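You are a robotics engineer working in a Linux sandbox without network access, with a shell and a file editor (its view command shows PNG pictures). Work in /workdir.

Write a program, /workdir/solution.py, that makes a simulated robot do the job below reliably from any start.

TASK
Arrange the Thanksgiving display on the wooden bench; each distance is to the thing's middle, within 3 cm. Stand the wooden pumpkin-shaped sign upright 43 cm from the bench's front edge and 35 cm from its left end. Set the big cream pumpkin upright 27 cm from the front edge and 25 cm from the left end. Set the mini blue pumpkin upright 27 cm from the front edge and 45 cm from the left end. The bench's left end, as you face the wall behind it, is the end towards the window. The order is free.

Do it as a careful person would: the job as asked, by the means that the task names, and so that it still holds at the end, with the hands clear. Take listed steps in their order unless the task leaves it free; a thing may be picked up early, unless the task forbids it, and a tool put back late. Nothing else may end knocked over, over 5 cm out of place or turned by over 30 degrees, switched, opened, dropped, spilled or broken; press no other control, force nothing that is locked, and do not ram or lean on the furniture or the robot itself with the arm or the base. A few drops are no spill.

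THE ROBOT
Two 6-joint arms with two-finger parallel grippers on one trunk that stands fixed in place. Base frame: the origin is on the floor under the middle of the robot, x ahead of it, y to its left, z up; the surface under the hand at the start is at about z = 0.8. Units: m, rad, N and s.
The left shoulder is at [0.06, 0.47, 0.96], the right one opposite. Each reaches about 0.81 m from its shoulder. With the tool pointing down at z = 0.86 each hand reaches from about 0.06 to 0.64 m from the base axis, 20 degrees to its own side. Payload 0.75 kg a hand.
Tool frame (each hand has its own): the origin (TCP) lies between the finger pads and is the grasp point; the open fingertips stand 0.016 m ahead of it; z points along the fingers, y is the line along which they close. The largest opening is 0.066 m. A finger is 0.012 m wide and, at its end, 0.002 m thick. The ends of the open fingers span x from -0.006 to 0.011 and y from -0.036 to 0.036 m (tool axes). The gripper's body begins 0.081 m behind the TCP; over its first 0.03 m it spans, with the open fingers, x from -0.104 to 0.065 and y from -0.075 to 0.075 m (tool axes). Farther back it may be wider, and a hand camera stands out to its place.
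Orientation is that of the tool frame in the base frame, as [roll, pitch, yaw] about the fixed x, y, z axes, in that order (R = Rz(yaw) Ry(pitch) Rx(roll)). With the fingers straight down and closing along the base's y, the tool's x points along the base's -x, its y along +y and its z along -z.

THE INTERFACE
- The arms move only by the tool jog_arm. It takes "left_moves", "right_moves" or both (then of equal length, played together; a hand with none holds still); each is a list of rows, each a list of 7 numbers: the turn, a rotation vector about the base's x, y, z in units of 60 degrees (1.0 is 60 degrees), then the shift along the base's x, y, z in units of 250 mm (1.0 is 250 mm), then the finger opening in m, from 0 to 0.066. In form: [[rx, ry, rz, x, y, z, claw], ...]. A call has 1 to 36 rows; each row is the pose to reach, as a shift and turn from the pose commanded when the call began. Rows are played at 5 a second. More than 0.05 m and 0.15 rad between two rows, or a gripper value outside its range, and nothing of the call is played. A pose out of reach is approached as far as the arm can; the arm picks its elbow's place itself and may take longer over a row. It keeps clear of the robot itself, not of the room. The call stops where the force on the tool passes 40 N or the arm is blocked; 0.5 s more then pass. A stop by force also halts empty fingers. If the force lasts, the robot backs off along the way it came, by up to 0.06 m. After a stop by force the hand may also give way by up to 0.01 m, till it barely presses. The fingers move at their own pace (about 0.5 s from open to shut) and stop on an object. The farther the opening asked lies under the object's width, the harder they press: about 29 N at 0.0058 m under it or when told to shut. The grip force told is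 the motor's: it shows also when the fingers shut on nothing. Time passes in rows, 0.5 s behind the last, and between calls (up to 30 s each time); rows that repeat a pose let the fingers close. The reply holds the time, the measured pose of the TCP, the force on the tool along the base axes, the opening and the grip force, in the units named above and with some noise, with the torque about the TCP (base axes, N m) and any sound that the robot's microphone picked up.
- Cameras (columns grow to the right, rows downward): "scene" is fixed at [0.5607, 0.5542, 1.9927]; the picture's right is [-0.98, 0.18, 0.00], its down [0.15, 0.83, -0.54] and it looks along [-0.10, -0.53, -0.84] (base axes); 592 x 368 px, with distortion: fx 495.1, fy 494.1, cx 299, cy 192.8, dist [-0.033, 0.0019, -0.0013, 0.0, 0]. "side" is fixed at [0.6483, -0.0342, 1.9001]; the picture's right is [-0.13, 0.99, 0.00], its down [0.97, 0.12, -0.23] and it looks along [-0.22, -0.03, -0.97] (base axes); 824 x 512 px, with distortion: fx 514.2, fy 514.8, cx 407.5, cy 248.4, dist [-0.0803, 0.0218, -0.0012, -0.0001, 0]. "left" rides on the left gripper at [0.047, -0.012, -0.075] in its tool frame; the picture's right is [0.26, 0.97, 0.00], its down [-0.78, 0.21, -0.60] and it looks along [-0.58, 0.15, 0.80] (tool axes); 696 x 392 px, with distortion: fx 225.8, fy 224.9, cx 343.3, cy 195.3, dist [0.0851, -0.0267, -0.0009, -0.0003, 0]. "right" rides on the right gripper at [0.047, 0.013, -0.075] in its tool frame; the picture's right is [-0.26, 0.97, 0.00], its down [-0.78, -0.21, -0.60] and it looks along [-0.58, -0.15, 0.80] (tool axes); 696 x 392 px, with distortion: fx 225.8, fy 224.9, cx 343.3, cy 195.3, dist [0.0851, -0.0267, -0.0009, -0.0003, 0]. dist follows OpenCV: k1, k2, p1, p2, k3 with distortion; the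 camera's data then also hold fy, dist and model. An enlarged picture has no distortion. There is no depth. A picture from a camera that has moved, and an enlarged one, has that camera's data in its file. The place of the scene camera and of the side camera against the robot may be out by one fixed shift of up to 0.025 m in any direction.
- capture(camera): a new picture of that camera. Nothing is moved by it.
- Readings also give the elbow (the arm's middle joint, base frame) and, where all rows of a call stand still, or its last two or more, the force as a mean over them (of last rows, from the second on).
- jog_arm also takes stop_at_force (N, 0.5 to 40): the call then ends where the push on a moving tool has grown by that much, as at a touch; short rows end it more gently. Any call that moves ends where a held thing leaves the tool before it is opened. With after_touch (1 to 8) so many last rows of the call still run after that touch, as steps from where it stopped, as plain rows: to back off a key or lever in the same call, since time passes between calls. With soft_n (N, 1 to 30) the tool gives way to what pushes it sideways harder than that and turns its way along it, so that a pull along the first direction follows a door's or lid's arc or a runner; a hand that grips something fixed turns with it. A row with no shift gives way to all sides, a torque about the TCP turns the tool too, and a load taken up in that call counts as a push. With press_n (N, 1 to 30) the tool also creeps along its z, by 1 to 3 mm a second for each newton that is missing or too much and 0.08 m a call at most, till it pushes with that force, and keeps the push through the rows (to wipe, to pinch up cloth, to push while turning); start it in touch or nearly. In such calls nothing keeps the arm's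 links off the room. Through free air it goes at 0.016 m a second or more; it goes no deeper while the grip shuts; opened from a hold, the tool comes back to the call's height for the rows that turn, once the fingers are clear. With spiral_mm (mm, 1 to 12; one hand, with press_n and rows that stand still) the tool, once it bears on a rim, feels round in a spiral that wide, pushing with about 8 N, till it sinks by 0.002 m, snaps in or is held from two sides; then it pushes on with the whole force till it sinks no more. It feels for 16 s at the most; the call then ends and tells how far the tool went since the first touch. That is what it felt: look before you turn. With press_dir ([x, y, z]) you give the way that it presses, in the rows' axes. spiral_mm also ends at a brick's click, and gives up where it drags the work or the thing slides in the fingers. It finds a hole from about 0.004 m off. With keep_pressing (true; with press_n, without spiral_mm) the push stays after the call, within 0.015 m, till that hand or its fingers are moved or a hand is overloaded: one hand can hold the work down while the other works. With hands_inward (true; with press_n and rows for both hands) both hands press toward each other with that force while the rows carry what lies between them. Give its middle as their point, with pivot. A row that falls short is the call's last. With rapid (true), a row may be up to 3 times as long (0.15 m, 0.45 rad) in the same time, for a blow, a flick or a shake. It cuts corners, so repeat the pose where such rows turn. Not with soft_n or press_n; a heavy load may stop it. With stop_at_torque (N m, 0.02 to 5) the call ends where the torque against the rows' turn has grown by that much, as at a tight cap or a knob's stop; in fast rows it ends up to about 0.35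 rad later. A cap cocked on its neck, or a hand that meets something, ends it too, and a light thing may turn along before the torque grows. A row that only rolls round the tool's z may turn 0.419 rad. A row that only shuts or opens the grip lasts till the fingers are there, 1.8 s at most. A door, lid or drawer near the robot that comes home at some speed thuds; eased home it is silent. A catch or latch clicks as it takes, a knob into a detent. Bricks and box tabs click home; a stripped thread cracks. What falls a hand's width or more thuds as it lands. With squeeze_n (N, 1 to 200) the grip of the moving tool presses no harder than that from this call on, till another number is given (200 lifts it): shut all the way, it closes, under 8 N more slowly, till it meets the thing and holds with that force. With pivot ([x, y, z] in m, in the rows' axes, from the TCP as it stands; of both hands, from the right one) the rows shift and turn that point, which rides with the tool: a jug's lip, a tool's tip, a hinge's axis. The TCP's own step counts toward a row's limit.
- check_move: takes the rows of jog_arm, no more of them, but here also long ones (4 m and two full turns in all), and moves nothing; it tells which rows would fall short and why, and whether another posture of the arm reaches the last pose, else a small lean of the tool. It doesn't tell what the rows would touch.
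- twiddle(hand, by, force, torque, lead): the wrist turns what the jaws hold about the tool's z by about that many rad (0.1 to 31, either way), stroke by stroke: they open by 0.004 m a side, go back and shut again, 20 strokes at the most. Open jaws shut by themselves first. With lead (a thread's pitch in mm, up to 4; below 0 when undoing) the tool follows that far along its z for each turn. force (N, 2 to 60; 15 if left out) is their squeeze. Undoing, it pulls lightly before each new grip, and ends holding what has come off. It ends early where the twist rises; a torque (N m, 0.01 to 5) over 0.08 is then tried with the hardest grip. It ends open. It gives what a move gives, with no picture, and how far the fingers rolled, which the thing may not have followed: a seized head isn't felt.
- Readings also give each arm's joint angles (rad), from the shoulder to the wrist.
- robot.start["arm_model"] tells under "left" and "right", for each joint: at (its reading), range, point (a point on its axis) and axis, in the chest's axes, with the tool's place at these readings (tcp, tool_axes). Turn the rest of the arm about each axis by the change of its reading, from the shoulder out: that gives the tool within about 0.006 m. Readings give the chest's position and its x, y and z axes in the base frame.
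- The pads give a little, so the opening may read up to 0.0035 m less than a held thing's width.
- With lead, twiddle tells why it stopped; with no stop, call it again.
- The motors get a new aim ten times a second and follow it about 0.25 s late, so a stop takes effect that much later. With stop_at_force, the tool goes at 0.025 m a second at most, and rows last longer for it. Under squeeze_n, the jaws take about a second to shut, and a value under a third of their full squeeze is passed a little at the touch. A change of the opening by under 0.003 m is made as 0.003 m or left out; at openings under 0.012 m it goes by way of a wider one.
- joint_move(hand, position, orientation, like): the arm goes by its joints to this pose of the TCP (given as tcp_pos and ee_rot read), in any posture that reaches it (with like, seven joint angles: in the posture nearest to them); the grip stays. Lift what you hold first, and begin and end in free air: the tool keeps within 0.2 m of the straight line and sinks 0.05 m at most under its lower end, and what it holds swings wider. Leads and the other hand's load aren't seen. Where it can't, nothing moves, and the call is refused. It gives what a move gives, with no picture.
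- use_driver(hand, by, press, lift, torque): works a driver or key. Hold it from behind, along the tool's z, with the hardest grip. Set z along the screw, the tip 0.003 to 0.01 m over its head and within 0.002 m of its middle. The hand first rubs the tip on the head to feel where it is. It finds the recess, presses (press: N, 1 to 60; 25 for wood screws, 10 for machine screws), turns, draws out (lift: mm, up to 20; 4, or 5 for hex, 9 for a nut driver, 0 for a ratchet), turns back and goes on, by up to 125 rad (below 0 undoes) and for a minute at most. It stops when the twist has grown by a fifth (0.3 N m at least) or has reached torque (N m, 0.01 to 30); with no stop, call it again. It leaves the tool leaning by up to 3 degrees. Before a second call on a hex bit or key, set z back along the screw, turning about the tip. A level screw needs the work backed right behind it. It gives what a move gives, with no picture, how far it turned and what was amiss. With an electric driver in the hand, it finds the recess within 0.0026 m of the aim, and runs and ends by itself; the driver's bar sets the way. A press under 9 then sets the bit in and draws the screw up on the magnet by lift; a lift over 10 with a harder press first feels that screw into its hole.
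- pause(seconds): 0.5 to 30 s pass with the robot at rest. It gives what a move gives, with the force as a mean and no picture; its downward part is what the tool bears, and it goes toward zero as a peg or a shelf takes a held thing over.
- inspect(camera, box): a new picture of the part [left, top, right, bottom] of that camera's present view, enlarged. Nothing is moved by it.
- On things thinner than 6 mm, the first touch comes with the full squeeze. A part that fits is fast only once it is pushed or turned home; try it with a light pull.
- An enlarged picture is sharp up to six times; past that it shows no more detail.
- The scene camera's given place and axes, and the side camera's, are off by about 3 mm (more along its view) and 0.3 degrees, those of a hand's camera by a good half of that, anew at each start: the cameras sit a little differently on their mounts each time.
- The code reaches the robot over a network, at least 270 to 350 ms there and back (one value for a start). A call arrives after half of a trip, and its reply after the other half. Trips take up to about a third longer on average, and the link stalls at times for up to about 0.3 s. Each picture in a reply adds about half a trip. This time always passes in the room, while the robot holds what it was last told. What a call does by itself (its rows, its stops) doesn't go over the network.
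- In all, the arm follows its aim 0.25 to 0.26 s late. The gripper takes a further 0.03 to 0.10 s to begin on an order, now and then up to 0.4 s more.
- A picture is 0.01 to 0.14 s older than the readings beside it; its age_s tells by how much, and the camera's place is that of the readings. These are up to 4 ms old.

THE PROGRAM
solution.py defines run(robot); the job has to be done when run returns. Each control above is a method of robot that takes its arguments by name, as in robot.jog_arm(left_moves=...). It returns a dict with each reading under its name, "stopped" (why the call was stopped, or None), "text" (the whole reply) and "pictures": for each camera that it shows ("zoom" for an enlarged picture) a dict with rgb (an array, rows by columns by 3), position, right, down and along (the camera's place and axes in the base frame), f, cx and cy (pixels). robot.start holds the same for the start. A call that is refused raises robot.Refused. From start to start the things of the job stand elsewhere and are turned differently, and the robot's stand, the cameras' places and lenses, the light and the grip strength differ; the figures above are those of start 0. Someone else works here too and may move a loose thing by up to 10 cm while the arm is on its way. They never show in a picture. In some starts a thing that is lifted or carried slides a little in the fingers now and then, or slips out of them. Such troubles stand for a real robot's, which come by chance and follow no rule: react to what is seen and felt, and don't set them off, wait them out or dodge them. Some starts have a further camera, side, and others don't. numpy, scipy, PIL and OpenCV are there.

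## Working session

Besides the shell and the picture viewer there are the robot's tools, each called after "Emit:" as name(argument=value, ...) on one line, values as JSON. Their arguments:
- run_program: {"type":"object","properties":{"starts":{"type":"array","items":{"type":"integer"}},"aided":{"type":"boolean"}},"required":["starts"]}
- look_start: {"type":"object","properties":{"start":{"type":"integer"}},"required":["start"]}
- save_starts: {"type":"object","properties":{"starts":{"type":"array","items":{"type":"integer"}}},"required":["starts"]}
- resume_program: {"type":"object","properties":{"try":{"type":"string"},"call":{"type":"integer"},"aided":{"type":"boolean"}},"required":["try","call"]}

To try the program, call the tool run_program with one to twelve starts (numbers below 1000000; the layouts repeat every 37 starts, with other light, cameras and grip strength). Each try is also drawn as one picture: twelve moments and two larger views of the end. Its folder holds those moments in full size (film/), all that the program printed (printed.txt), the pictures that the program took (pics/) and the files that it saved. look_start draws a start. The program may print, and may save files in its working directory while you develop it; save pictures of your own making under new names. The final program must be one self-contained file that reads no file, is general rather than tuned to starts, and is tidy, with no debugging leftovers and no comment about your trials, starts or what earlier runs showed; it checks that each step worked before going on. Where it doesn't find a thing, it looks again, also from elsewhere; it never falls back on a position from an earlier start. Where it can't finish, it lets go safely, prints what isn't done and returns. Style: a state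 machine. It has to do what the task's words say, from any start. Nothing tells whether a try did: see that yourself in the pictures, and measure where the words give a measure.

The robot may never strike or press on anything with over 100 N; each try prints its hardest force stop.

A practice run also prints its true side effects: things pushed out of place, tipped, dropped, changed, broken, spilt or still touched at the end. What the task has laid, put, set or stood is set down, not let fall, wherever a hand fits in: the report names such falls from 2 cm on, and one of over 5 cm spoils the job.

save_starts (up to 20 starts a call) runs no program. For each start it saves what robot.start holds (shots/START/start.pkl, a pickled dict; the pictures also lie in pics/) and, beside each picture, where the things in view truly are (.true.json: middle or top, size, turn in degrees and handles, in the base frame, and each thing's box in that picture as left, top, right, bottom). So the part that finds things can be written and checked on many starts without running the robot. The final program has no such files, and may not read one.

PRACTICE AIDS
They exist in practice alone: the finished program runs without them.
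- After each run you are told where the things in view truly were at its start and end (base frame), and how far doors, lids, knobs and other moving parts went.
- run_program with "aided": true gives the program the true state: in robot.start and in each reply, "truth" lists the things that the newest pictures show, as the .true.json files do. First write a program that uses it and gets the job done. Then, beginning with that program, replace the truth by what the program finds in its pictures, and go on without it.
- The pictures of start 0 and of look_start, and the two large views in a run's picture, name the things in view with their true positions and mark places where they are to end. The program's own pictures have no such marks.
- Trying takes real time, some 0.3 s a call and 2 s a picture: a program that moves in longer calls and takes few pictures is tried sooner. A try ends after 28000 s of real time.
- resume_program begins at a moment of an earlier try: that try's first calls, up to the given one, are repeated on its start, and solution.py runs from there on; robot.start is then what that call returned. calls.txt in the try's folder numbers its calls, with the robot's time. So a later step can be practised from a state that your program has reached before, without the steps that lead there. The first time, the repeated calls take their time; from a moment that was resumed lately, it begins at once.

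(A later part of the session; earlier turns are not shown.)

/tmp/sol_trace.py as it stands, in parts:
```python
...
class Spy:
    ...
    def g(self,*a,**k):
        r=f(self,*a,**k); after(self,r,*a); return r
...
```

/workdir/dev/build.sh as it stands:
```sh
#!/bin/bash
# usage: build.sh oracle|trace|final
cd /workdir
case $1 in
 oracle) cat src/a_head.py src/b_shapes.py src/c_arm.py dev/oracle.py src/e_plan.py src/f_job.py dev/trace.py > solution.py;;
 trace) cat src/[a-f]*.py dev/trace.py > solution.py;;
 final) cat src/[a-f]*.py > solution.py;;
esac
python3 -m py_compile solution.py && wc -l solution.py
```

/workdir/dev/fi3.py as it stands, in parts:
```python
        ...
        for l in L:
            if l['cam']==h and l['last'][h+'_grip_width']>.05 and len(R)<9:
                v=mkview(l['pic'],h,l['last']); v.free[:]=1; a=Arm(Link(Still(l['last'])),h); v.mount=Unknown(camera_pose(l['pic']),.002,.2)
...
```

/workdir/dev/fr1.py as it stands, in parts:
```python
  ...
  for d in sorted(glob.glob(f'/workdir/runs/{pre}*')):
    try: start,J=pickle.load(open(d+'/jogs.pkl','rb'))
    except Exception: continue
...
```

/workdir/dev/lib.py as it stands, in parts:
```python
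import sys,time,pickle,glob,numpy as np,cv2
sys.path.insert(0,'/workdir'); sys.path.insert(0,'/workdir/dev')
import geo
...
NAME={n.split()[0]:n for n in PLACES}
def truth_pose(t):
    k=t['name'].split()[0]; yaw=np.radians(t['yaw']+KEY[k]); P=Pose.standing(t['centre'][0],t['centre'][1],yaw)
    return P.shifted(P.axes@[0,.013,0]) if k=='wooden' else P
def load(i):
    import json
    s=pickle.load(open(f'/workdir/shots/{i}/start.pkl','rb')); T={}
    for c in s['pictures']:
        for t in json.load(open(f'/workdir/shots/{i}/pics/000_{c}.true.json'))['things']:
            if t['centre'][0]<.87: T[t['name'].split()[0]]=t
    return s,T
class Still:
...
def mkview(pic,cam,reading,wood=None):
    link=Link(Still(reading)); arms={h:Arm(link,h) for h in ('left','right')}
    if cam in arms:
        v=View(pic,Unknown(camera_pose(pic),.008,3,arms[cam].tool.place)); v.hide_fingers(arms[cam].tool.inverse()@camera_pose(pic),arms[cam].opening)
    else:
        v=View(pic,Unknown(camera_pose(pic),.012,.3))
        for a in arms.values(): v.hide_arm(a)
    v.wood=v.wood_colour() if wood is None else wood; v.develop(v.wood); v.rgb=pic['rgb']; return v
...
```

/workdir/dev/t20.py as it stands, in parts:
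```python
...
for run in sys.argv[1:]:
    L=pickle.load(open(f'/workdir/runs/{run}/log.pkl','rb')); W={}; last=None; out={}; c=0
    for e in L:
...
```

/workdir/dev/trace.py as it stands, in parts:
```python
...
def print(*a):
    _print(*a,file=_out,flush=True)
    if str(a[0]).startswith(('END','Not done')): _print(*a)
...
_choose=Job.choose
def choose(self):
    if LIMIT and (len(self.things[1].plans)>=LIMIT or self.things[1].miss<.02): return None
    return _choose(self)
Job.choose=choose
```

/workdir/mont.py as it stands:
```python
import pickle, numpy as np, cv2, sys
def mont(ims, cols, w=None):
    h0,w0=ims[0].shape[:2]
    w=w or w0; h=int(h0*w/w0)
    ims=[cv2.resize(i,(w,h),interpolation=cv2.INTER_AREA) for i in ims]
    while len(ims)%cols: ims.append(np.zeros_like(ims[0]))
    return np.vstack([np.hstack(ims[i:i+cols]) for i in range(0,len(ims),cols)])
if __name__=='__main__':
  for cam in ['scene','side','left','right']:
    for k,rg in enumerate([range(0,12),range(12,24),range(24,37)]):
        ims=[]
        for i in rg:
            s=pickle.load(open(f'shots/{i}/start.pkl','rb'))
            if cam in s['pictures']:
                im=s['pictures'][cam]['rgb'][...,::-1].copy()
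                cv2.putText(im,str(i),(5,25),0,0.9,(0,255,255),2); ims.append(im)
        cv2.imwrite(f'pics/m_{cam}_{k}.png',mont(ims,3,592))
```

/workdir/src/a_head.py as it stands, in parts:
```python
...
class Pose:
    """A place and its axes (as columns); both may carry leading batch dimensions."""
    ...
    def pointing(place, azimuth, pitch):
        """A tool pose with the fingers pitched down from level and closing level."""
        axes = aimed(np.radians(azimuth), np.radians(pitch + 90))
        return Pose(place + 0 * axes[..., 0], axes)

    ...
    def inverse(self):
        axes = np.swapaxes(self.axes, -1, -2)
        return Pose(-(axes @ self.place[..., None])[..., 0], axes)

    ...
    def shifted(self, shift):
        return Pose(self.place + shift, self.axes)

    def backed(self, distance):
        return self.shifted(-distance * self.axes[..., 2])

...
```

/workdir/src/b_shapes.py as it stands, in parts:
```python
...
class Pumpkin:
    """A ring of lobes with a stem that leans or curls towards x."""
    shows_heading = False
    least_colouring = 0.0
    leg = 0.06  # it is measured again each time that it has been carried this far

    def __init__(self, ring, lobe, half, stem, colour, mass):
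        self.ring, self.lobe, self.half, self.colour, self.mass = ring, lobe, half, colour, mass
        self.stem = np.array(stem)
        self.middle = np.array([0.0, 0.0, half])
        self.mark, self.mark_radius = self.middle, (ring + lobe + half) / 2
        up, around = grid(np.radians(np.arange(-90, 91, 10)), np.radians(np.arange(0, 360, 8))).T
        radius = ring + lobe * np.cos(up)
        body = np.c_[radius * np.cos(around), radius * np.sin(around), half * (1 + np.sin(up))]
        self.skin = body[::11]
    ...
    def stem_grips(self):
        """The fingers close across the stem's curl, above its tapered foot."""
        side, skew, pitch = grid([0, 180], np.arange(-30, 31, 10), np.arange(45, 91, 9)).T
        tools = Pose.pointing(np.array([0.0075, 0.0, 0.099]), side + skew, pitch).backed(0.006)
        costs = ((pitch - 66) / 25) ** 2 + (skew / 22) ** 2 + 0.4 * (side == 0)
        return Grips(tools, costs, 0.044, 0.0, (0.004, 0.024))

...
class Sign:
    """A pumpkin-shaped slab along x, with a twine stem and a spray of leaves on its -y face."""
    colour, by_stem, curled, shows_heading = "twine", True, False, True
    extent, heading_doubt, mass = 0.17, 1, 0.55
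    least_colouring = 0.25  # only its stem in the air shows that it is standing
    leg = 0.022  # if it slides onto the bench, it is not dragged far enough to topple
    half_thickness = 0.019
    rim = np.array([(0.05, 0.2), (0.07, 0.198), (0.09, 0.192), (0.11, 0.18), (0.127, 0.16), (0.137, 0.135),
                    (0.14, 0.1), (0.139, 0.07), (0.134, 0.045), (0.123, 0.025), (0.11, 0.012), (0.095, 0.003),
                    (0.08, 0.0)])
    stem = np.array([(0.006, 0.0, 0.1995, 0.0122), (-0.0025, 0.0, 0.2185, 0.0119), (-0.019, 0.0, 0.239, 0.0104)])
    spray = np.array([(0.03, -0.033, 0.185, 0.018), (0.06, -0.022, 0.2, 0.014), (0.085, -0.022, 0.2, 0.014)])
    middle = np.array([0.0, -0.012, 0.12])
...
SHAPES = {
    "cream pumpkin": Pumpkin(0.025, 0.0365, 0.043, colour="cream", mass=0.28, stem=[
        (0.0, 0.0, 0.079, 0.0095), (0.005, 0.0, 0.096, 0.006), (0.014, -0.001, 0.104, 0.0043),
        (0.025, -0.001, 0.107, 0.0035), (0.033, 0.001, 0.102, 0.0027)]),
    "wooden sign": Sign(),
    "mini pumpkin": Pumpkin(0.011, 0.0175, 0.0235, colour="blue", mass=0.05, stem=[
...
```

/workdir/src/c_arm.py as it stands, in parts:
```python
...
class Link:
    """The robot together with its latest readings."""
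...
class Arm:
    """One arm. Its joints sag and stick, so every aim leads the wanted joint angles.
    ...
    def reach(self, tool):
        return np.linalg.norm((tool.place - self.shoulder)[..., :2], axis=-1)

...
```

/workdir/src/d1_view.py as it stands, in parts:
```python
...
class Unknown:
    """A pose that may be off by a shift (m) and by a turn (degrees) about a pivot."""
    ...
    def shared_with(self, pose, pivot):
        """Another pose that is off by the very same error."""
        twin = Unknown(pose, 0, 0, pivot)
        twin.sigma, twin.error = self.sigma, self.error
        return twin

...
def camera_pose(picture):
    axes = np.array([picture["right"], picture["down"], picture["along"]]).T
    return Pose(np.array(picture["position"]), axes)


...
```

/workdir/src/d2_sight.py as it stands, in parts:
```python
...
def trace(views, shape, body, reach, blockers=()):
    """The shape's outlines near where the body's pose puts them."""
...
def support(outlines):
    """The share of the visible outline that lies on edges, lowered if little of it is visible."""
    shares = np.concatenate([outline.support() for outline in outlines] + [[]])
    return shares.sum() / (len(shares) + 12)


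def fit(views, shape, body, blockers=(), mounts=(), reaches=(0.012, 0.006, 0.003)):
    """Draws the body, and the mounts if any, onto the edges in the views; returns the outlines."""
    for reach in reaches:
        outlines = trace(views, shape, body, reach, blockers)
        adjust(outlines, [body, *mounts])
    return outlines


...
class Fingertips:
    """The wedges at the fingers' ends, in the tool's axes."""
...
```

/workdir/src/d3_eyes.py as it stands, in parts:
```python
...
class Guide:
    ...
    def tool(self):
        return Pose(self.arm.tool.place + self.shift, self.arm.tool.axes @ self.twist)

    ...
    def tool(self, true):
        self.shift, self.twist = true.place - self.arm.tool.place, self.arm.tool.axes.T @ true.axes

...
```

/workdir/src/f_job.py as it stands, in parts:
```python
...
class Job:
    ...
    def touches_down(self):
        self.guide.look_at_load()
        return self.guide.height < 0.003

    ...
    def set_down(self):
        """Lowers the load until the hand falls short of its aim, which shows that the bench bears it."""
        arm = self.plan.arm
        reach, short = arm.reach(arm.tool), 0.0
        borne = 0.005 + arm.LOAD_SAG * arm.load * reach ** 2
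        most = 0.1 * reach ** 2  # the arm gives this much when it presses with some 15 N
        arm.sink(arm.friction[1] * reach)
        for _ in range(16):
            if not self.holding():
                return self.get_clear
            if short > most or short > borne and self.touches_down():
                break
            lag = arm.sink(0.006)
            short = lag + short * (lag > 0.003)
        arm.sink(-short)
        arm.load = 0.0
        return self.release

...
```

```bash
cd /workdir; awk '/PLAN wooden/{exit} /PLAN cream/{f=1} f' runs/052_start3133/log.txt | cut -c1-190 | grep -v "approach\|park\|rise\|withdraw" | head -80
```

```text
PLAN cream pumpkin left final=True pitch 63 az -55>-55 rel -180 D 0.486 to [0.47  0.075] yaw 125
     ahead True 0.53 E [-1 -9  4] [-0.9 -0.1 -1.7] est-true [-1  6  0] yaw -3 z 0/0 tilt 0/0 off [ 5.9  4.2 91.1]
     curl False 4
30 68s align L [0.289 0.091 0.945] w44.0 F5 Fz-5   
     ahead True 0.57 E [-2 -7  4] [-1.2 -0.4 -2.4] est-true [-1  6  0] yaw -2 z 0/0 tilt 0/0 off [-1.6  1.3 50.1]
32 71s align L [0.297 0.083 0.925] w44.0 F2 Fz-2   
     ahead True 0.59 E [-3 -6  4] [-1.3 -0.5 -2.9] est-true [-1  6  0] yaw -1 z 0/0 tilt 0/0 off [-1.3 -0.1 28. ]
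34 74s align L [0.307 0.072 0.9  ] w44.0 F4 Fz-3   
     ahead True 0.58 E [-4 -6  4] [-1.3 -0.8 -3.4] est-true [-1  6  0] yaw 0 z 0/0 tilt 0/0 off [ 0.4 -1.1  0. ]
36 78s take L [0.307 0.072 0.9  ] w11.5 F3 Fz1   
37 81s lift L [0.306 0.072 0.914] w11.5 F10 Fz-3    [cream [0.309 0.052 0.87 ] y39 t0]
     load 0.42 0.49 E [-4 -5  5] [-1.3 -0.8 -3.4] est-true [0 7 1] yaw 0 z 15/14 tilt 0/0 grip [ 11  -1 104] slid 1 
41 86s carry L [0.358 0.078 0.911] w11.5 F6 Fz-4    [cream [0.363 0.059 0.868] y35 t0]
     load 0.40 0.47 E [-2 -4  4] [-1.4 -0.7 -3.4] est-true [-1  6  0] yaw -0 z 12/12 tilt 0/0 grip [ 11   0 104] slid 2 
45 91s carry L [0.411 0.084 0.912] w11.5 F9 Fz-7    [cream [0.418 0.066 0.868] y35 t1]
     load 0.44 0.46 E [-1 -3  5] [-1.4 -0.7 -3.4] est-true [-1  7  1] yaw 0 z 13/12 tilt 0/1 grip [ 11   0 104] slid 2 
49 96s carry L [0.465 0.087 0.914] w7.0 F8 Fz-6    [cream [0.481 0.072 0.873] y31 t14]
     find 0.75 E [-3 -1  5] [-1.2 -0.5 -3.4] est-true [-1  9  1] yaw 4 z 18/17 tilt 0/14 lean [-0.1 -0.1] grip [ 14  11 101]
53 98s set_down L [0.466 0.086 0.914] w7.0 F12 Fz-1   
54 100s set_down L [0.465 0.086 0.909] w7.0 F13 Fz-1    [cream [0.481 0.071 0.868] y31 t14]
55 102s set_down L [0.465 0.086 0.905] w7.0 F20 Fz-2    [cream [0.48  0.072 0.863] y31 t14]
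56 103s set_down L [0.466 0.087 0.905] w7.0 F17 Fz5   
57 104s set_down L [0.469 0.086 0.905] w7.0 F18 Fz8    [cream [0.482 0.073 0.862] y32 t12]
     load 0.44 0.47 E [-4  0  4] [-1.2 -0.4 -3.4] est-true [-2  9  2] yaw 3 z 8/6 tilt 0/12 grip [ 13  10 101] slid 1 
61 107s set_down L [0.47  0.087 0.904] w7.0 F18 Fz10   
     load 0.45 0.48 E [-5  0  4] [-1.1 -0.4 -3.4] est-true [-2  9  1] yaw 2 z 7/6 tilt 0/12 grip [ 13   9 101] slid 2 
65 110s set_down L [0.473 0.086 0.903] w7.0 F19 Fz13    [cream [0.485 0.073 0.861] y33 t11]
     load 0.46 0.48 E [-5  0  3] [-1.1 -0.4 -3.4] est-true [-3 10  1] yaw 3 z 6/5 tilt 0/11 grip [ 11   8 101] slid 4 
69 113s set_down L [0.474 0.087 0.903] w7.0 F19 Fz18   
     load 0.45 0.48 E [-5  0  3] [-1.  -0.4 -3.4] est-true [-3  9  1] yaw 3 z 6/5 tilt 0/11 grip [ 11   8 101] slid 4 
73 117s set_down L [0.474 0.088 0.897] w4.4 F19 Fz19    [cream [0.485 0.07  0.86 ] y28 t9]
74 118s set_down L [0.475 0.088 0.897] w4.4 F26 Fz18   
75 119s set_down L [0.476 0.087 0.897] w4.4 F31 Fz22   
     load 0.42 0.50 E [-5 -2  5] [-1.1 -0.4 -3.4] est-true [-4  9  1] yaw 8 z 4/3 tilt 1/9 grip [13  4 98] slid 8 
79 122s set_down L [0.477 0.087 0.897] w4.4 F36 Fz24   
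     load 0.44 0.51 E [-5 -2  5] [-1.  -0.4 -3.4] est-true [-3  8  1] yaw 8 z 4/3 tilt 1/9 grip [13  4 98] slid 8 
83 125s set_down L [0.477 0.087 0.897] w4.4 F39 Fz32   
85    pic scene  [cream [0.486 0.068 0.859] y28 t9]
     load 0.42 0.50 E [-5 -2  4] [-1.  -0.4 -3.4] est-true [-3  9  1] yaw 8 z 4/3 tilt 1/9 grip [13  4 98] slid 8 
87 128s set_down L [0.477 0.086 0.897] w4.4 F1 Fz-0 stopped in row 3 (left hand): the force on the tool passed its limit at 40 N (the readings  
88 130s set_down L [0.477 0.086 0.897] w4.4 F5 Fz2   
89 131s set_down L [0.477 0.086 0.897] w4.4 F10 Fz8   
     load 0.43 0.50 E [-4 -1  5] [-1.  -0.5 -3.4] est-true [-4  9  1] yaw 8 z 4/3 tilt 1/9 grip [13  4 98] slid 8 
93 134s set_down L [0.477 0.086 0.897] w4.4 F22 Fz6   
94 135s set_down L [0.477 0.086 0.897] w4.4 F1 Fz-0   
95 139s release L [0.478 0.087 0.897] w44.0 F2 Fz-1    [cream [0.491 0.076 0.856] y27 t0]
     look False c  [-4  6  0] yaw 9 | w  [-9 12  0] yaw 4 | m  [-1  9  0] yaw -20
     study cream pumpkin 0.75 est-true [-4  6  0] yaw -2 z 0/0 tilt 0/0
PLAN cream pumpkin left final=True pitch 54 az -65>-60 rel -180 D 0.473 to [0.47  0.075] yaw 120
     ahead True 0.57 E [ 3 -5  5] [ 0.8 -1.8 -0. ] est-true [-4  6  0] yaw -2 z 0/0 tilt 0/0 off [ 6.9  1.6 90.6]
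     curl False -5
111 174s align L [0.468 0.124 0.939] w44.0 F1 Fz0   
     ahead True 0.63 E [ 3 -4  5] [ 0.9 -1.8 -0.7] est-true [-4  6  0] yaw -2 z 0/0 tilt 0/0 off [-1.1 -0.1 50.7]
113 177s align L [0.473 0.11  0.919] w44.0 F4 Fz1   
     ahead True 0.65 E [ 3 -3  6] [ 1.7 -1.5 -1.4] est-true [-4  6  0] yaw -1 z 0/0 tilt 0/0 off [ 0.  -0.9 26.1]
115 180s align L [0.478 0.096 0.897] w44.0 F9 Fz-3   
     ahead True 0.58 E [ 3 -3  7] [ 2.7 -0.9 -2.5] est-true [-4  6  0] yaw 1 z 0/0 tilt 0/0 off [-0.7 -0.3  0.9]
117 190s take L [0.479 0.096 0.898] w6.3 F3 Fz-0    [cream [0.489 0.073 0.857] y21 t1]
118 192s lift L [0.479 0.096 0.908] w5.6 F7 Fz-5    [cream [0.49  0.074 0.867] y20 t3]
     load 0.44 0.53 E [ 2 -2  6] [ 2.8 -0.8 -2.5] est-true [-3  7  1] yaw 8 z 11/10 tilt 0/4 grip [ 14   0 103] slid 2 
122 196s carry L [0.46  0.087 0.911] w5.6 F10 Fz-5    [cream [0.471 0.065 0.87 ] y22 t3]
     load 0.45 0.53 E [ 2 -2  7] [ 2.8 -0.8 -2.5] est-true [-2  8  0] yaw 8 z 14/14 tilt 0/3 grip [ 14  -1 103] slid 2 
126 199s set_down L [0.461 0.088 0.911] w5.6 F3 Fz1   
127 200s set_down L [0.461 0.088 0.909] w5.6 F5 Fz4    [cream [0.472 0.066 0.868] y22 t3]
128 202s set_down L [0.46  0.09  0.903] w5.6 F4 Fz3    [cream [0.471 0.068 0.861] y22 t4]
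129 203s set_down L [0.46  0.089 0.899] w5.6 F14 Fz3    [cream [0.47  0.068 0.858] y22 t3]
130 204s set_down L [0.462 0.09  0.898] w5.6 F16 Fz6   
131 206s set_down L [0.463 0.092 0.897] w5.2 F21 Fz8    [cream [0.472 0.068 0.856] y22 t1]
     load 0.43 0.54 E [ 3 -3  7] [ 2.7 -0.7 -2.6] est-true [-4  7  1] yaw 8 z 1/0 tilt 2/1 grip [ 15  -3 102] slid 4 
135 209s set_down L [0.463 0.092 0.897] w5.2 F5 Fz0   
136 212s release L [0.462 0.09  0.896] w44.4 F5 Fz0   
     look False c  [-4  7  0] yaw 8 | w  [-10  11   0] yaw 4 | m  [-1  9  0] yaw -20
     study wooden sign 0.35 est-true [-11  11   0] yaw 2 z -0/0 tilt 0/1
```

```bash
cd /workdir; ls runs/*/log.pkl | wc -l; ls runs/*/log.pkl | sed 's/runs.//;s/_.*//' | uniq -c | tr '\n' ' '; cat > dev/cg.py <<'E'
from lib import *
import warnings; warnings.simplefilter('ignore')
part=int(sys.argv[1]); K=sys.argv[2]; shape=SHAPES[NAME[K]]; out=[]
for d in sorted(sum([glob.glob(f'/workdir/runs/{p}*/log.pkl') for p in sys.argv[3:]],[]))[part::2]:
    try: L=pickle.load(open(d,'rb')); _,J=pickle.load(open(d.replace('log.pkl','jogs.pkl'),'rb'))
    except Exception: continue
    seat={};wood={}
    for h in('left','right'):
        l=[l for l in L if l['cam']==h][0]; v=mkview(l['pic'],h,l['last']); wood[h]=v.wood; v.free[:]=1; a=Arm(Link(Still(l['last'])),h); v.mount=Unknown(camera_pose(l['pic']),.002,.2)
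        fit([v],Fingertips(a.opening),Unknown(a.tool,0,0),mounts=[v.mount],reaches=(.005,.005,.003,.002,.001)); seat[h]=v.mount.prior.inverse()@v.camera
    for i,j in enumerate(J):
        if j['tag']=='lift' and j['thing'].startswith(K) and K in J[i-2]['truth']:
            h=j['side']; ls=[l for l in L if l['cam']==h and l['n']<j['n']][-2:]; P=truth_pose(ls[1]['truth'][K])
            a=Arm(Link(Still(ls[1]['last'])),h); best=None
            V=[mkview(l['pic'],h,l['last'],wood[h]) for l in ls]
            g0=P.place+P.axes@([.010,0,.104] if K=='cream' else [-.008,0,.226])-a.tool.place
            for dz in(0,-.006,.006):
                hand=Unknown(a.tool.shifted(g0+dz*a.tool.axes[:,2]),.008,3)
                for v,l in zip(V,ls): v.mount=hand.shared_with((camera_pose(l['pic'])@seat[h]).shifted(g0+dz*a.tool.axes[:,2]),hand.pivot)
                o=fit(V,shape,Unknown(P,0,0),mounts=[hand],reaches=(.012,.012,.007,.004,.003,.002)); s=support(o)
                if best is None or s>best[0]: best=s,hand.pose
            b=Arm(Link(Still(J[i-2]['r'])),h); tool=best[1]@(a.tool.inverse()@b.tool); g=P.inverse()@tool; z=g.axes[:,2]
            ws=[J[i-1]['r'][h+'_grip_width']*1e3]; k=i
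            while J[k]['tag'] in('lift','carry'): ws.append(J[k]['r'][h+'_grip_width']*1e3); k+=1
            tilt=max(J[m]['truth'][K]['tilt'] for m in range(i,k)); T=lambda j:j['truth'][K]
            print(d.split('/')[-2].replace('start',''),j['n'],h[0],f'{best[0]:.2f}',*(g.place*1e3).round(1),f'p {np.degrees(np.arcsin(-z[2])):.0f} az {np.degrees(np.arctan2(z[1],z[0])):.0f} w {ws[0]:.1f} {ws[1]:.1f} {ws[-1]:.1f} n {k-i} t {T(j)["tilt"]:.0f} {tilt:.0f} dyaw {T(J[i-1])["yaw"]-T(J[i-2])["yaw"]:.0f} seat',*(seat[h].place*1e3).round(1),flush=True)
E
cd dev; (timeout 400 python3 cg.py 0 cream 03 04 05 > /tmp/c0.txt & timeout 400 python3 cg.py 1 cream 03 04 05 > /tmp/c1.txt; wait); sort -k13,13n /tmp/c0.txt /tmp/c1.txt | column -t
```

```text
113
      4 011       8 014       6 016       6 017       6 020       8 022       6 023      12 024      12 028      11 029       4 032       2 045       8 049      10 050       6 051       4 052 bash: column: command not found
```

```bash
cd /workdir; sort -k13,13n /tmp/c0.txt /tmp/c1.txt
```

```text
052_3133 118 l 0.58 11.2 -0.7 104.5 p 57 az 177 w 6.3 5.6 5.6 n 2 t 3 3 dyaw -6 seat 1.3 -1.5 3.1
049_8027 73 l 0.49 14.0 -0.4 104.8 p 63 az -169 w 7.2 7.2 7.2 n 2 t 4 8 dyaw 13 seat -0.2 0.6 0.2
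050_8027 55 l 0.52 13.5 -0.2 102.6 p 62 az 180 w 7.2 7.2 7.2 n 2 t 3 4 dyaw 1 seat -0.1 0.5 0.2
051_3120 57 l 0.48 8.6 -0.7 105.7 p 64 az 178 w 7.3 7.3 7.3 n 6 t 3 3 dyaw 5 seat 0.3 -0.4 -0.6
052_3120 39 l 0.57 11.2 -0.4 104.2 p 55 az -168 w 7.8 7.3 8.9 n 4 t 4 7 dyaw 19 seat 0.3 -0.5 -0.6
052_3120 88 l 0.55 9.1 0.6 104.7 p 72 az -179 w 7.8 7.6 7.6 n 5 t 8 8 dyaw 8 seat 0.3 -0.5 -0.6
049_8027 134 l 0.44 12.1 0.0 102.8 p 53 az 179 w 8.3 7.2 7.2 n 6 t 5 7 dyaw 2 seat -0.2 0.6 0.2
052_3129 41 l 0.61 14.7 0.5 102.0 p 53 az -179 w 8.3 6.9 6.9 n 1 t 8 8 dyaw 7 seat 2.5 1.5 1.2
050_3129 38 l 0.63 13.5 3.1 103.7 p 54 az 178 w 8.5 7.6 7.4 n 6 t 8 8 dyaw 2 seat 2.5 1.5 1.2
051_8021 70 l 0.57 9.5 0.5 104.6 p 72 az 180 w 8.8 8.8 8.6 n 5 t 1 2 dyaw 11 seat 0.6 -1.7 -0.6
051_3133 37 l 0.53 13.3 1.7 106.8 p 63 az -179 w 9.2 8.9 8.9 n 4 t 4 6 dyaw 7 seat 1.3 -1.5 3.1
032_4010 36 l 0.61 13.6 -1.9 105.4 p 63 az -178 w 9.6 9.0 9.0 n 5 t 5 5 dyaw 11 seat -0.6 -0.6 1.5
050_3133 37 l 0.52 13.0 1.1 107.7 p 63 az -178 w 9.6 9.2 8.9 n 4 t 4 6 dyaw 10 seat 1.3 -1.5 3.1
052_3129 99 l 0.67 14.1 -0.6 102.7 p 53 az 171 w 10.8 10.8 4.4 n 2 t 0 17 dyaw -6 seat 2.5 1.5 1.2
052_8012 37 l 0.56 14.1 -1.6 103.2 p 62 az 180 w 11.2 7.0 7.0 n 1 t 5 5 dyaw 2 seat -1.5 -2.2 -0.7
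052_3129 153 l 0.62 10.0 0.3 103.2 p 72 az -180 w 11.3 11.3 11.3 n 4 t 0 1 dyaw 1 seat 2.5 1.5 1.2
045_8027 185 l 0.64 8.5 -0.7 105.3 p 73 az -13 w 11.5 11.5 11.5 n 3 t 1 3 dyaw -5 seat -0.1 0.5 0.2
050_3114 37 l 0.61 12.5 1.2 104.2 p 63 az 180 w 11.5 11.5 11.5 n 6 t 0 2 dyaw 0 seat -0.3 -0.3 1.4
050_8027 134 l 0.43 7.8 1.1 106.3 p 74 az 169 w 11.5 11.5 11.5 n 5 t 0 2 dyaw 0 seat -0.1 0.5 0.2
052_3133 37 l 0.54 8.3 -0.7 105.1 p 64 az 179 w 11.5 11.5 7.0 n 4 t 0 14 dyaw 0 seat 1.3 -1.5 3.1
032_4013 38 l 0.40 13.1 0.9 106.2 p 63 az 180 w 11.6 11.6 11.6 n 4 t 1 1 dyaw 1 seat 0.1 -0.2 1.9
050_3128 37 l 0.58 12.2 -1.3 104.6 p 62 az 180 w 11.7 11.7 11.7 n 5 t 1 2 dyaw 0 seat -0.5 -1.2 0.4
032_4031 38 l 0.52 11.0 -0.2 106.1 p 63 az -179 w 11.8 11.8 11.8 n 5 t 1 3 dyaw 0 seat 1.1 -2.1 0.9
045_8012 37 l 0.58 10.6 -3.5 105.9 p 63 az 180 w 11.8 11.8 11.8 n 6 t 0 3 dyaw -1 seat -1.5 -2.2 -0.7
049_19 57 l 0.57 11.0 3.1 105.6 p 57 az -15 w 11.8 11.8 11.8 n 5 t 1 4 dyaw 0 seat -1.5 -1.5 -0.2
049_8012 37 l 0.68 13.2 -3.4 104.5 p 60 az 171 w 11.8 11.8 11.8 n 6 t 1 4 dyaw -1 seat -1.5 -2.2 -0.7
050_3126 107 l 0.51 2.3 -3.8 104.3 p 54 az 5 w 11.8 11.8 11.8 n 2 t 2 2 dyaw 3 seat 0.9 0.7 1.3
050_3126 37 l 0.52 1.5 -1.8 103.8 p 62 az 5 w 11.8 11.8 0.0 n 2 t 1 1 dyaw 1 seat 0.9 0.7 1.3
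050_3126 70 l 0.55 4.9 -1.5 104.9 p 73 az 4 w 11.8 11.8 0.0 n 3 t 1 1 dyaw 0 seat 0.9 0.7 1.3
050_8012 37 l 0.57 11.4 -3.1 105.6 p 61 az 180 w 11.8 11.8 11.8 n 6 t 1 3 dyaw -1 seat -1.5 -2.2 -0.7
051_3126 73 l 0.56 4.4 -1.7 105.0 p 73 az 3 w 11.8 11.8 11.8 n 5 t 0 1 dyaw 1 seat 0.9 0.7 1.3
051_8012 37 l 0.59 11.6 -3.1 105.8 p 61 az 180 w 11.8 11.8 11.8 n 6 t 1 3 dyaw 0 seat -1.4 -2.3 -0.7
051_8021 37 l 0.59 9.9 -1.2 107.6 p 62 az -179 w 11.8 11.8 0.0 n 2 t 0 0 dyaw 1 seat 0.6 -1.7 -0.6
049_3120 57 l 0.54 9.4 0.7 107.1 p 64 az -169 w 11.9 11.9 11.9 n 5 t 0 2 dyaw 13 seat 0.3 -0.5 -0.6
050_8027 100 l 0.47 10.4 0.7 104.6 p 63 az -170 w 11.9 11.9 0.0 n 2 t 1 1 dyaw 8 seat -0.1 0.5 0.2
049_3128 37 l 0.59 12.3 0.3 106.1 p 62 az 179 w 12.0 12.0 11.7 n 6 t 1 3 dyaw 0 seat -0.5 -1.2 0.4
049_35 37 l 0.61 4.6 2.7 106.5 p 64 az 5 w 12.2 11.8 11.8 n 4 t 1 3 dyaw -1 seat -1.7 -1.4 1.2
049_6029 38 l 0.51 9.2 0.2 103.7 p 63 az -170 w 12.2 12.2 11.8 n 5 t 2 3 dyaw 4 seat 1.1 0.7 -1.2
050_18 51 l 0.47 5.5 -0.6 102.7 p 53 az 2 w 12.2 12.2 11.9 n 4 t 0 1 dyaw 0 seat -1.0 0.5 -0.7
050_3120 57 l 0.57 10.7 2.1 105.1 p 55 az -160 w 12.2 11.9 11.9 n 7 t 1 3 dyaw 18 seat 0.3 -0.4 -0.6
050_35 37 l 0.60 5.2 2.8 106.0 p 64 az 5 w 12.2 11.8 11.8 n 4 t 1 3 dyaw -1 seat -1.7 -1.4 1.2
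052_8012 73 l 0.67 11.8 -0.9 103.2 p 62 az 170 w 12.5 12.2 11.8 n 5 t 2 4 dyaw 0 seat -1.5 -2.2 -0.7
045_8027 84 l 0.58 2.8 -1.7 103.5 p 62 az -7 w 17.6 0.0 0.0 n 1 t 0 0 dyaw 0 seat -0.1 0.5 0.2
049_8027 37 l 0.61 5.7 1.4 104.3 p 63 az 7 w 17.6 11.9 11.9 n 1 t 1 1 dyaw 0 seat -0.2 0.6 0.2
045_8027 54 l 0.55 0.1 -1.4 103.5 p 52 az -5 w 18.0 0.0 0.0 n 1 t 0 0 dyaw 1 seat -0.1 0.5 0.2
051_3126 38 l 0.52 3.6 -1.2 102.8 p 63 az 3 w 18.2 11.8 11.8 n 1 t 0 0 dyaw 0 seat 0.9 0.7 1.3
045_8027 150 l 0.62 4.3 -0.4 103.9 p 63 az 11 w 18.4 11.5 11.5 n 1 t 6 6 dyaw 0 seat -0.1 0.5 0.2
051_8027 37 l 0.60 6.0 0.7 103.4 p 64 az 6 w 18.4 18.4 18.4 n 4 t 0 1 dyaw 0 seat -0.1 0.5 0.2
045_8027 113 l 0.54 4.1 0.6 102.4 p 45 az 1 w 18.7 18.7 11.5 n 2 t 0 2 dyaw 1 seat -0.1 0.5 0.2
032_4015 83 r 0.58 -0.0 -0.7 102.7 p 44 az 5 w 19.1 19.1 19.1 n 4 t 0 0 dyaw 0 seat -0.5 1.6 1.3
049_18 38 l 0.51 1.7 1.1 102.1 p 61 az 4 w 19.1 19.1 19.1 n 4 t 0 0 dyaw 0 seat -1.0 0.4 -0.7
```

```bash
cd /workdir; cat > /tmp/g.py <<'E'
import sys; sys.path.insert(0,'/workdir/dev')
from lib import *
ims=[]
for run,n in [('051_start3120',57),('052_start3120',88),('051_start8021',70),('052_start3129',41),('052_start3133',118),('052_start3133',37),('052_start3129',153),('050_start3128',37)]:
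    L=[l for l in pickle.load(open(f'/workdir/runs/{run}/log.pkl','rb')) if l['cam']=='left']
    for l in ([l for l in L if l['n']<n][-1],[l for l in L if l['n']>n][0]):
        im=l['pic']['rgb'][...,::-1]; im=(255*(im[90:260,250:440]/255)**.7).astype(np.uint8); im=cv2.resize(im,None,fx=2.5,fy=2.5,interpolation=cv2.INTER_CUBIC)
        cv2.putText(im,f"{run[-4:]} {l['n']} w{l['last']['left_grip_width']*1e3:.1f}",(5,20),0,.7,(0,0,255),2); ims.append(im)
cv2.imwrite('/workdir/pics/g1.png',mont(ims,4))
E
timeout 100 python3 /tmp/g.py
```

```text
(no output)
```

View /workdir/pics/g1.png

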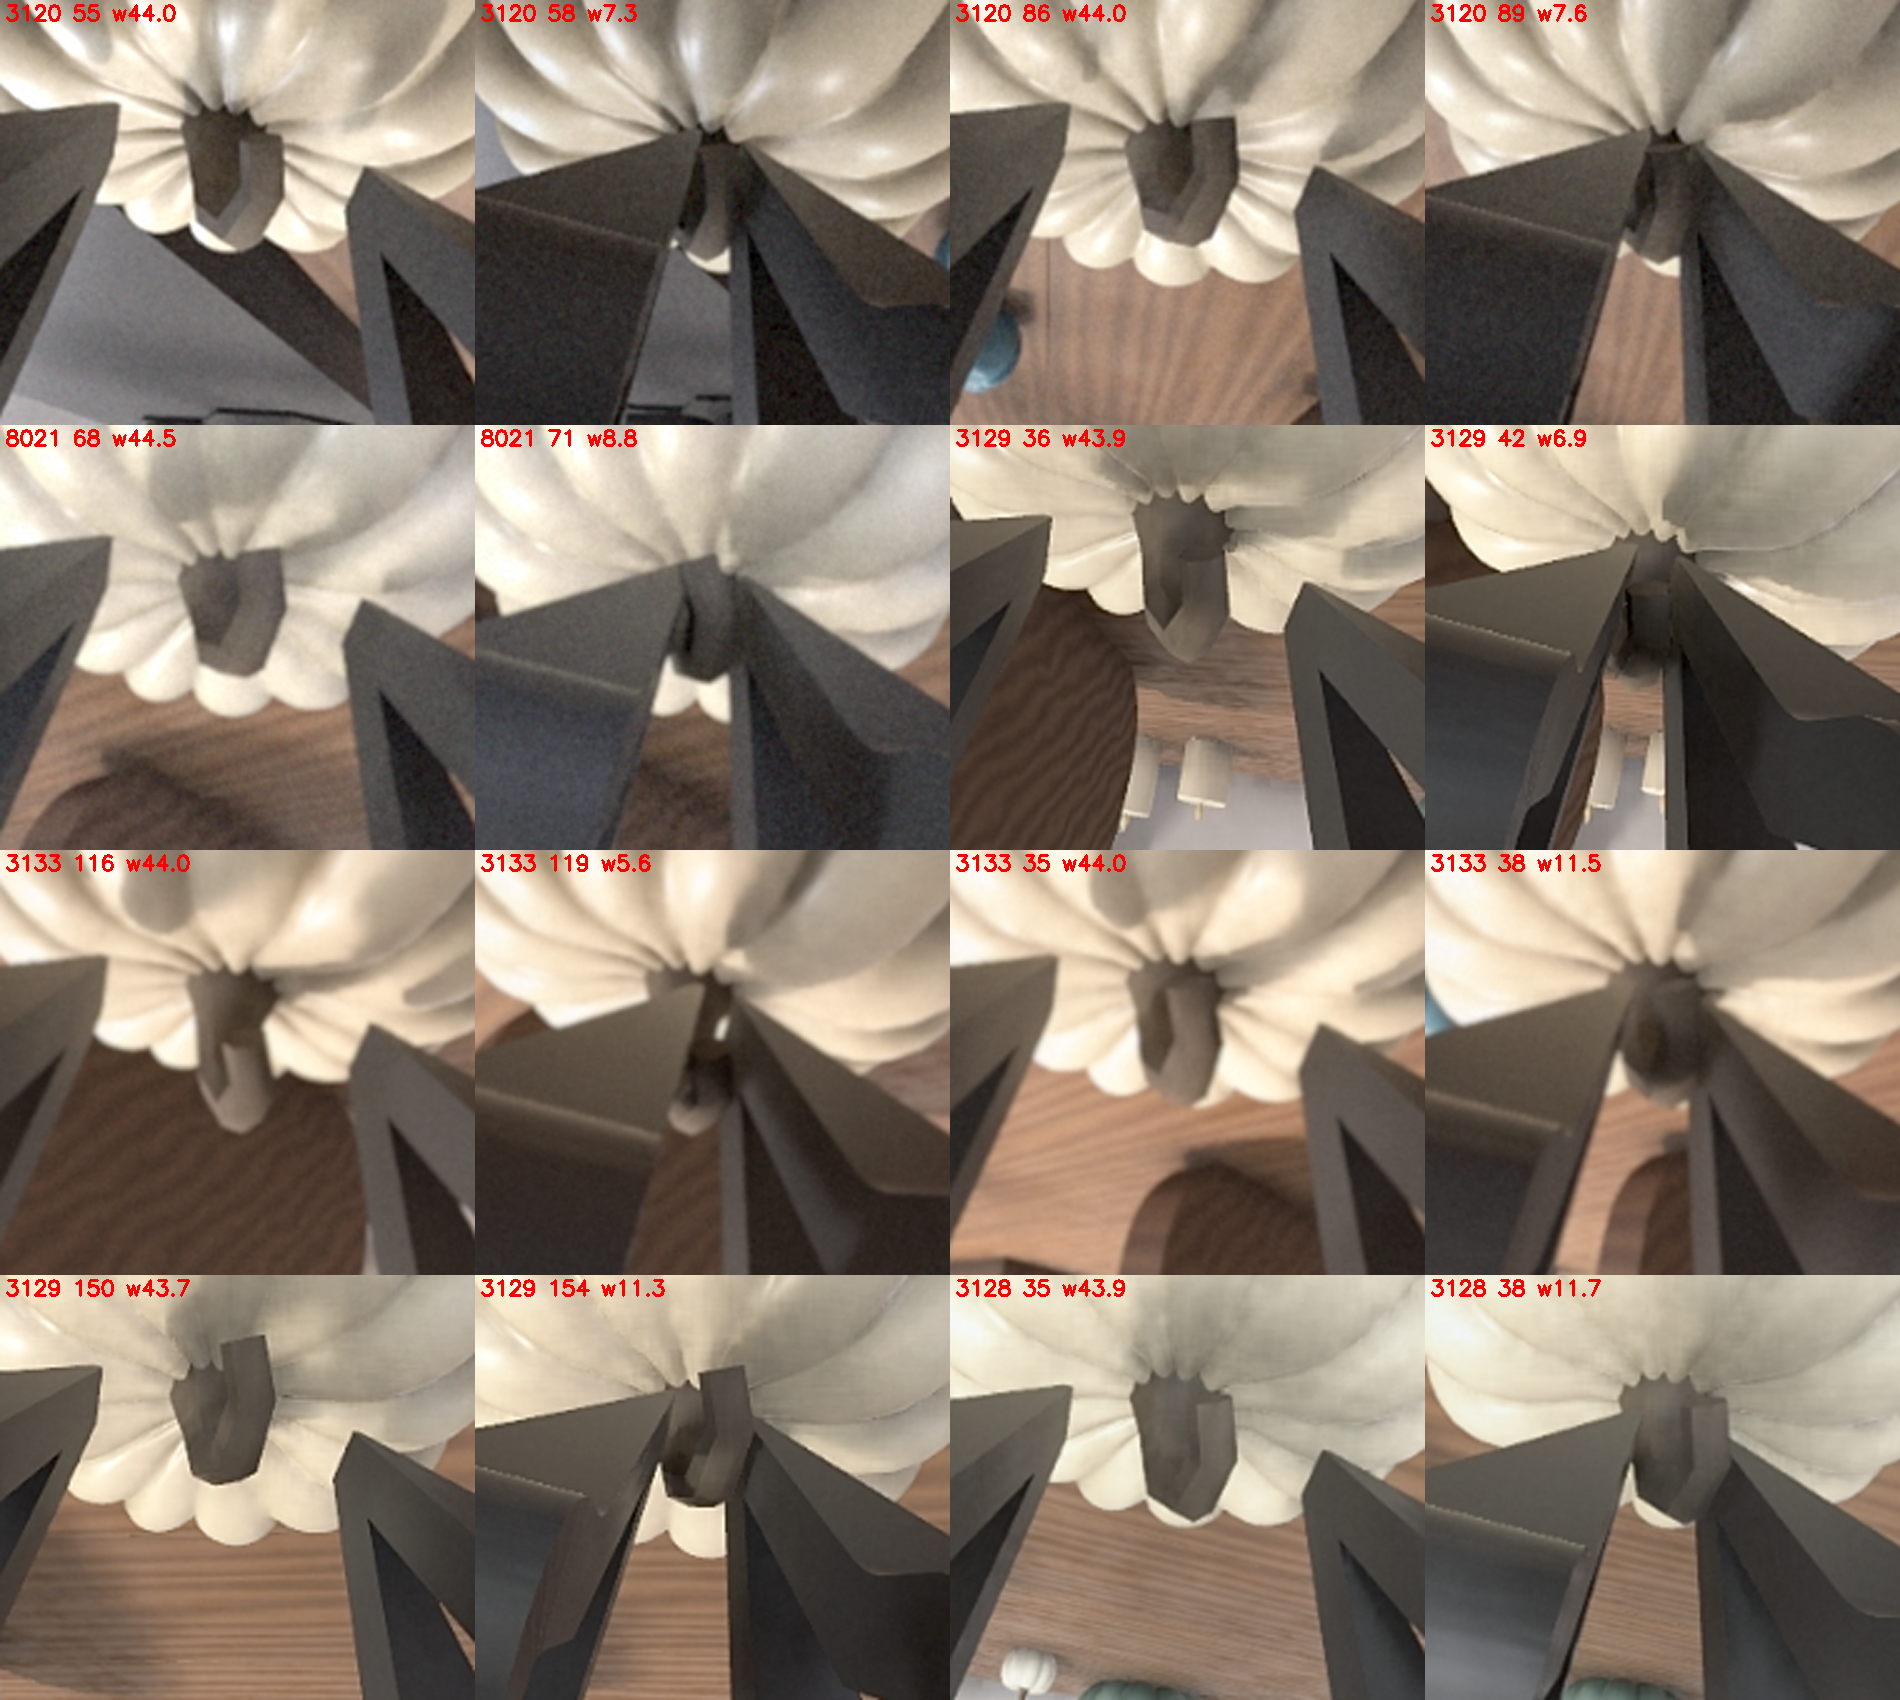

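```bash
cd /workdir; python3 - <<'E'
p='src/b_shapes.py'; s=open(p).read()
s=s.replace('''        tools = Pose.pointing(np.array([0.0075, 0.0, 0.099]), side + skew, pitch).backed(0.006)
''','''        tools = Pose.pointing(np.array([0.006, 0.0, 0.099]), side + skew, pitch).backed(0.006)
        tools = tools.shifted(-0.002 * tools.axes[..., 0])  # the fingertips lie a little off the tool's axis
''')
s=s.replace('''    leg = 0.06  # it is measured again each time that it has been carried this far
''','''    leg = 0.06  # it is measured again each time that it has been carried this far
    height_doubt = 0.01  # its outline hardly shows how far it has swung in the fingers
''')
s=s.replace('''    extent, heading_doubt, mass = 0.17, 1, 0.55
''','''    extent, heading_doubt, height_doubt, mass = 0.17, 1, 0.003, 0.55
''')
open(p,'w').write(s)
p='src/f_job.py'; s=open(p).read()
s=s.replace("return self.guide.height < 0.003","return self.guide.height < self.guide.shape.height_doubt")
s=s.replace("reach, short = arm.reach(arm.tool), 0.0","reach, short, total = arm.reach(arm.tool), 0.0, 0.0")
s=s.replace("if short > most or short > borne","if total > most or short > borne")
s=s.replace("            short = lag + short * (lag > 0.003)\n","            short, total = lag + short * (lag > 0.003), total + lag\n")
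open(p,'w').write(s)
p='dev/trace.py'; s=open(p).read()
s=s.replace("    return _choose(self)","    if CREAM_ONLY and self.things[0].miss<.017: return None\n    return _choose(self)").replace("LIMIT=4\n","LIMIT=4\nCREAM_ONLY=True\n")
open(p,'w').write(s)
E
sed -n '/def set_down/,/return self.release/p' src/f_job.py
cat > /tmp/tot.py <<'E'
import sys,glob,pickle,numpy as np
Z={'cream':.856,'mini':.830,'wooden':.922}
for d in sorted(sum([glob.glob(f'/workdir/runs/{p}*') for p in sys.argv[1:]],[])):
    _,J=pickle.load(open(d+'/jogs.pkl','rb'))
    for i,j in enumerate(J):
        if j['tag']=='set_down' and J[i-1]['tag']!='set_down' and j['thing'].startswith('wood'):
            h=j['side']; z=lambda j:j['r'][h+'_tcp_pos'][2]; k=i+1; tot=0; o=''
            p=np.array(j['r'][h+'_tcp_pos']); reach=np.hypot(p[0]-.06,p[1]-(.47 if h=='left' else -.47))
            while J[k+1]['tag']=='set_down':
                tot+=6+(z(J[k])-z(J[k-1]))*1e3; o+=f" {tot:.0f}/{(J[k]['truth']['wooden']['centre'][2]-.922)*1e3:.0f}"; k+=1
            print(d[-9:],f'most {100*reach**2:.0f}',o)
E
python3 /tmp/tot.py 050 051 052; dev/build.sh trace
```

```text
    def set_down(self):
        """Lowers the load until the hand falls short of its aim, which shows that the bench bears it."""
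        arm = self.plan.arm
        reach, short, total = arm.reach(arm.tool), 0.0, 0.0
        borne = 0.005 + arm.LOAD_SAG * arm.load * reach ** 2
        most = 0.1 * reach ** 2  # the arm gives this much when it presses with some 15 N
        arm.sink(arm.friction[1] * reach)
        for _ in range(16):
            if not self.holding():
                return self.get_clear
            if total > most or short > borne and self.touches_down():
                break
            lag = arm.sink(0.006)
            short, total = lag + short * (lag > 0.003), total + lag
        arm.sink(-short)
        arm.load = 0.0
        return self.release
0_start18 most 46  3/9 4/4 8/2 14/2 20/2 25/2
0_start18 most 50  3/12 3/7 3/0 8/0 14/0 20/0 26/0
start3114 most 28  1/8 2/3 7/2 12/2 18/2
start3114 most 47  0/10 2/5 4/1 10/1 15/1 20/0 26/0
start3120 most 42  3/7 5/3 11/3 17/3 23/3
start3120 most 52  1/3 7/3 13/3 17/1 22/0
start3126 most 54  6/3 12/3 18/3 24/3
start3128 most 32  1/7 3/4 9/3 15/4 21/4
start3128 most 50  2/9 2/3 7/3 13/2 18/1 23/1
start3129 most 25  3/2 8/1 14/1
start3129 most 50  -0/8 0/2 4/0 10/0 16/0 21/0
start3133 most 51  2/7 3/1 8/1 14/1 20/1 26/1
0_start35 most 51  1/13 1/7 2/2 7/0 12/0 18/0 24/-1
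start8012 most 28  1/4 6/3 12/3 18/3
start8012 most 44  4/5 10/5 15/4 20/3
start8012 most 47  4/14 1/5 5/3 10/2 15/1 21/1 25/0
start8012 most 49  1/10 2/6 4/2 10/1 15/1 19/0 25/-1
start8027 most 50  3/5 4/1 10/1 16/1 22/0 28/0
start8027 most 51  3/7 2/0 8/0 14/0 20/0 26/0
start3120 most 42  1/6 4/3 10/3 16/3 22/3
start3120 most 51  3/8 2/1 7/1 12/0 17/0 24/-1
start3126 most 55  2/2 8/2 14/2 19/2 26/2
start3133 most 51  4/7 5/2 11/2 17/3 23/3 29/3 36/3 42/3 48/3 54/3 60/4
start8012 most 32  2/12 -0/4 5/3 11/3 17/3
start8012 most 43  3/15 2/8 5/5 11/5 16/4 21/3
start8012 most 41  5/3 11/3 17/2 22/2
start8012 most 40  3/7 8/5 14/5 19/4
start8021 most 32  -2/6 1/2 7/3 12/3 18/3 24/3
start8021 most 42  6/0 11/0 17/0 23/-1
start8021 most 50  4/12 4/6 4/0 10/0 16/0 22/0 28/-1
start8027 most 47  6/3 12/3 18/3 24/3
start8027 most 51  2/11 1/3 5/0 10/0 16/0 22/0 28/0
start3120 most 44 
start3120 most 42  6/1 10/0 17/0 22/0
start3120 most 51  2/6 4/2 9/1 15/1 20/0 26/0
start3129 most 32  2/10 2/3 8/3 14/3 20/3
start3129 most 50  4/6 7/2 12/2 17/1 22/0 28/0
start3133 most 55  3/27 4/21 5/16 3/8 5/4 11/3 17/3 23/3 29/4
start8012 most 25  0/2 6/2 13/3 18/3
start8012 most 38  2/4 7/4 13/3 18/2
start8012 most 51  3/12 3/6 6/2 11/2 16/1 22/1 28/1
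1660 solution.py
```

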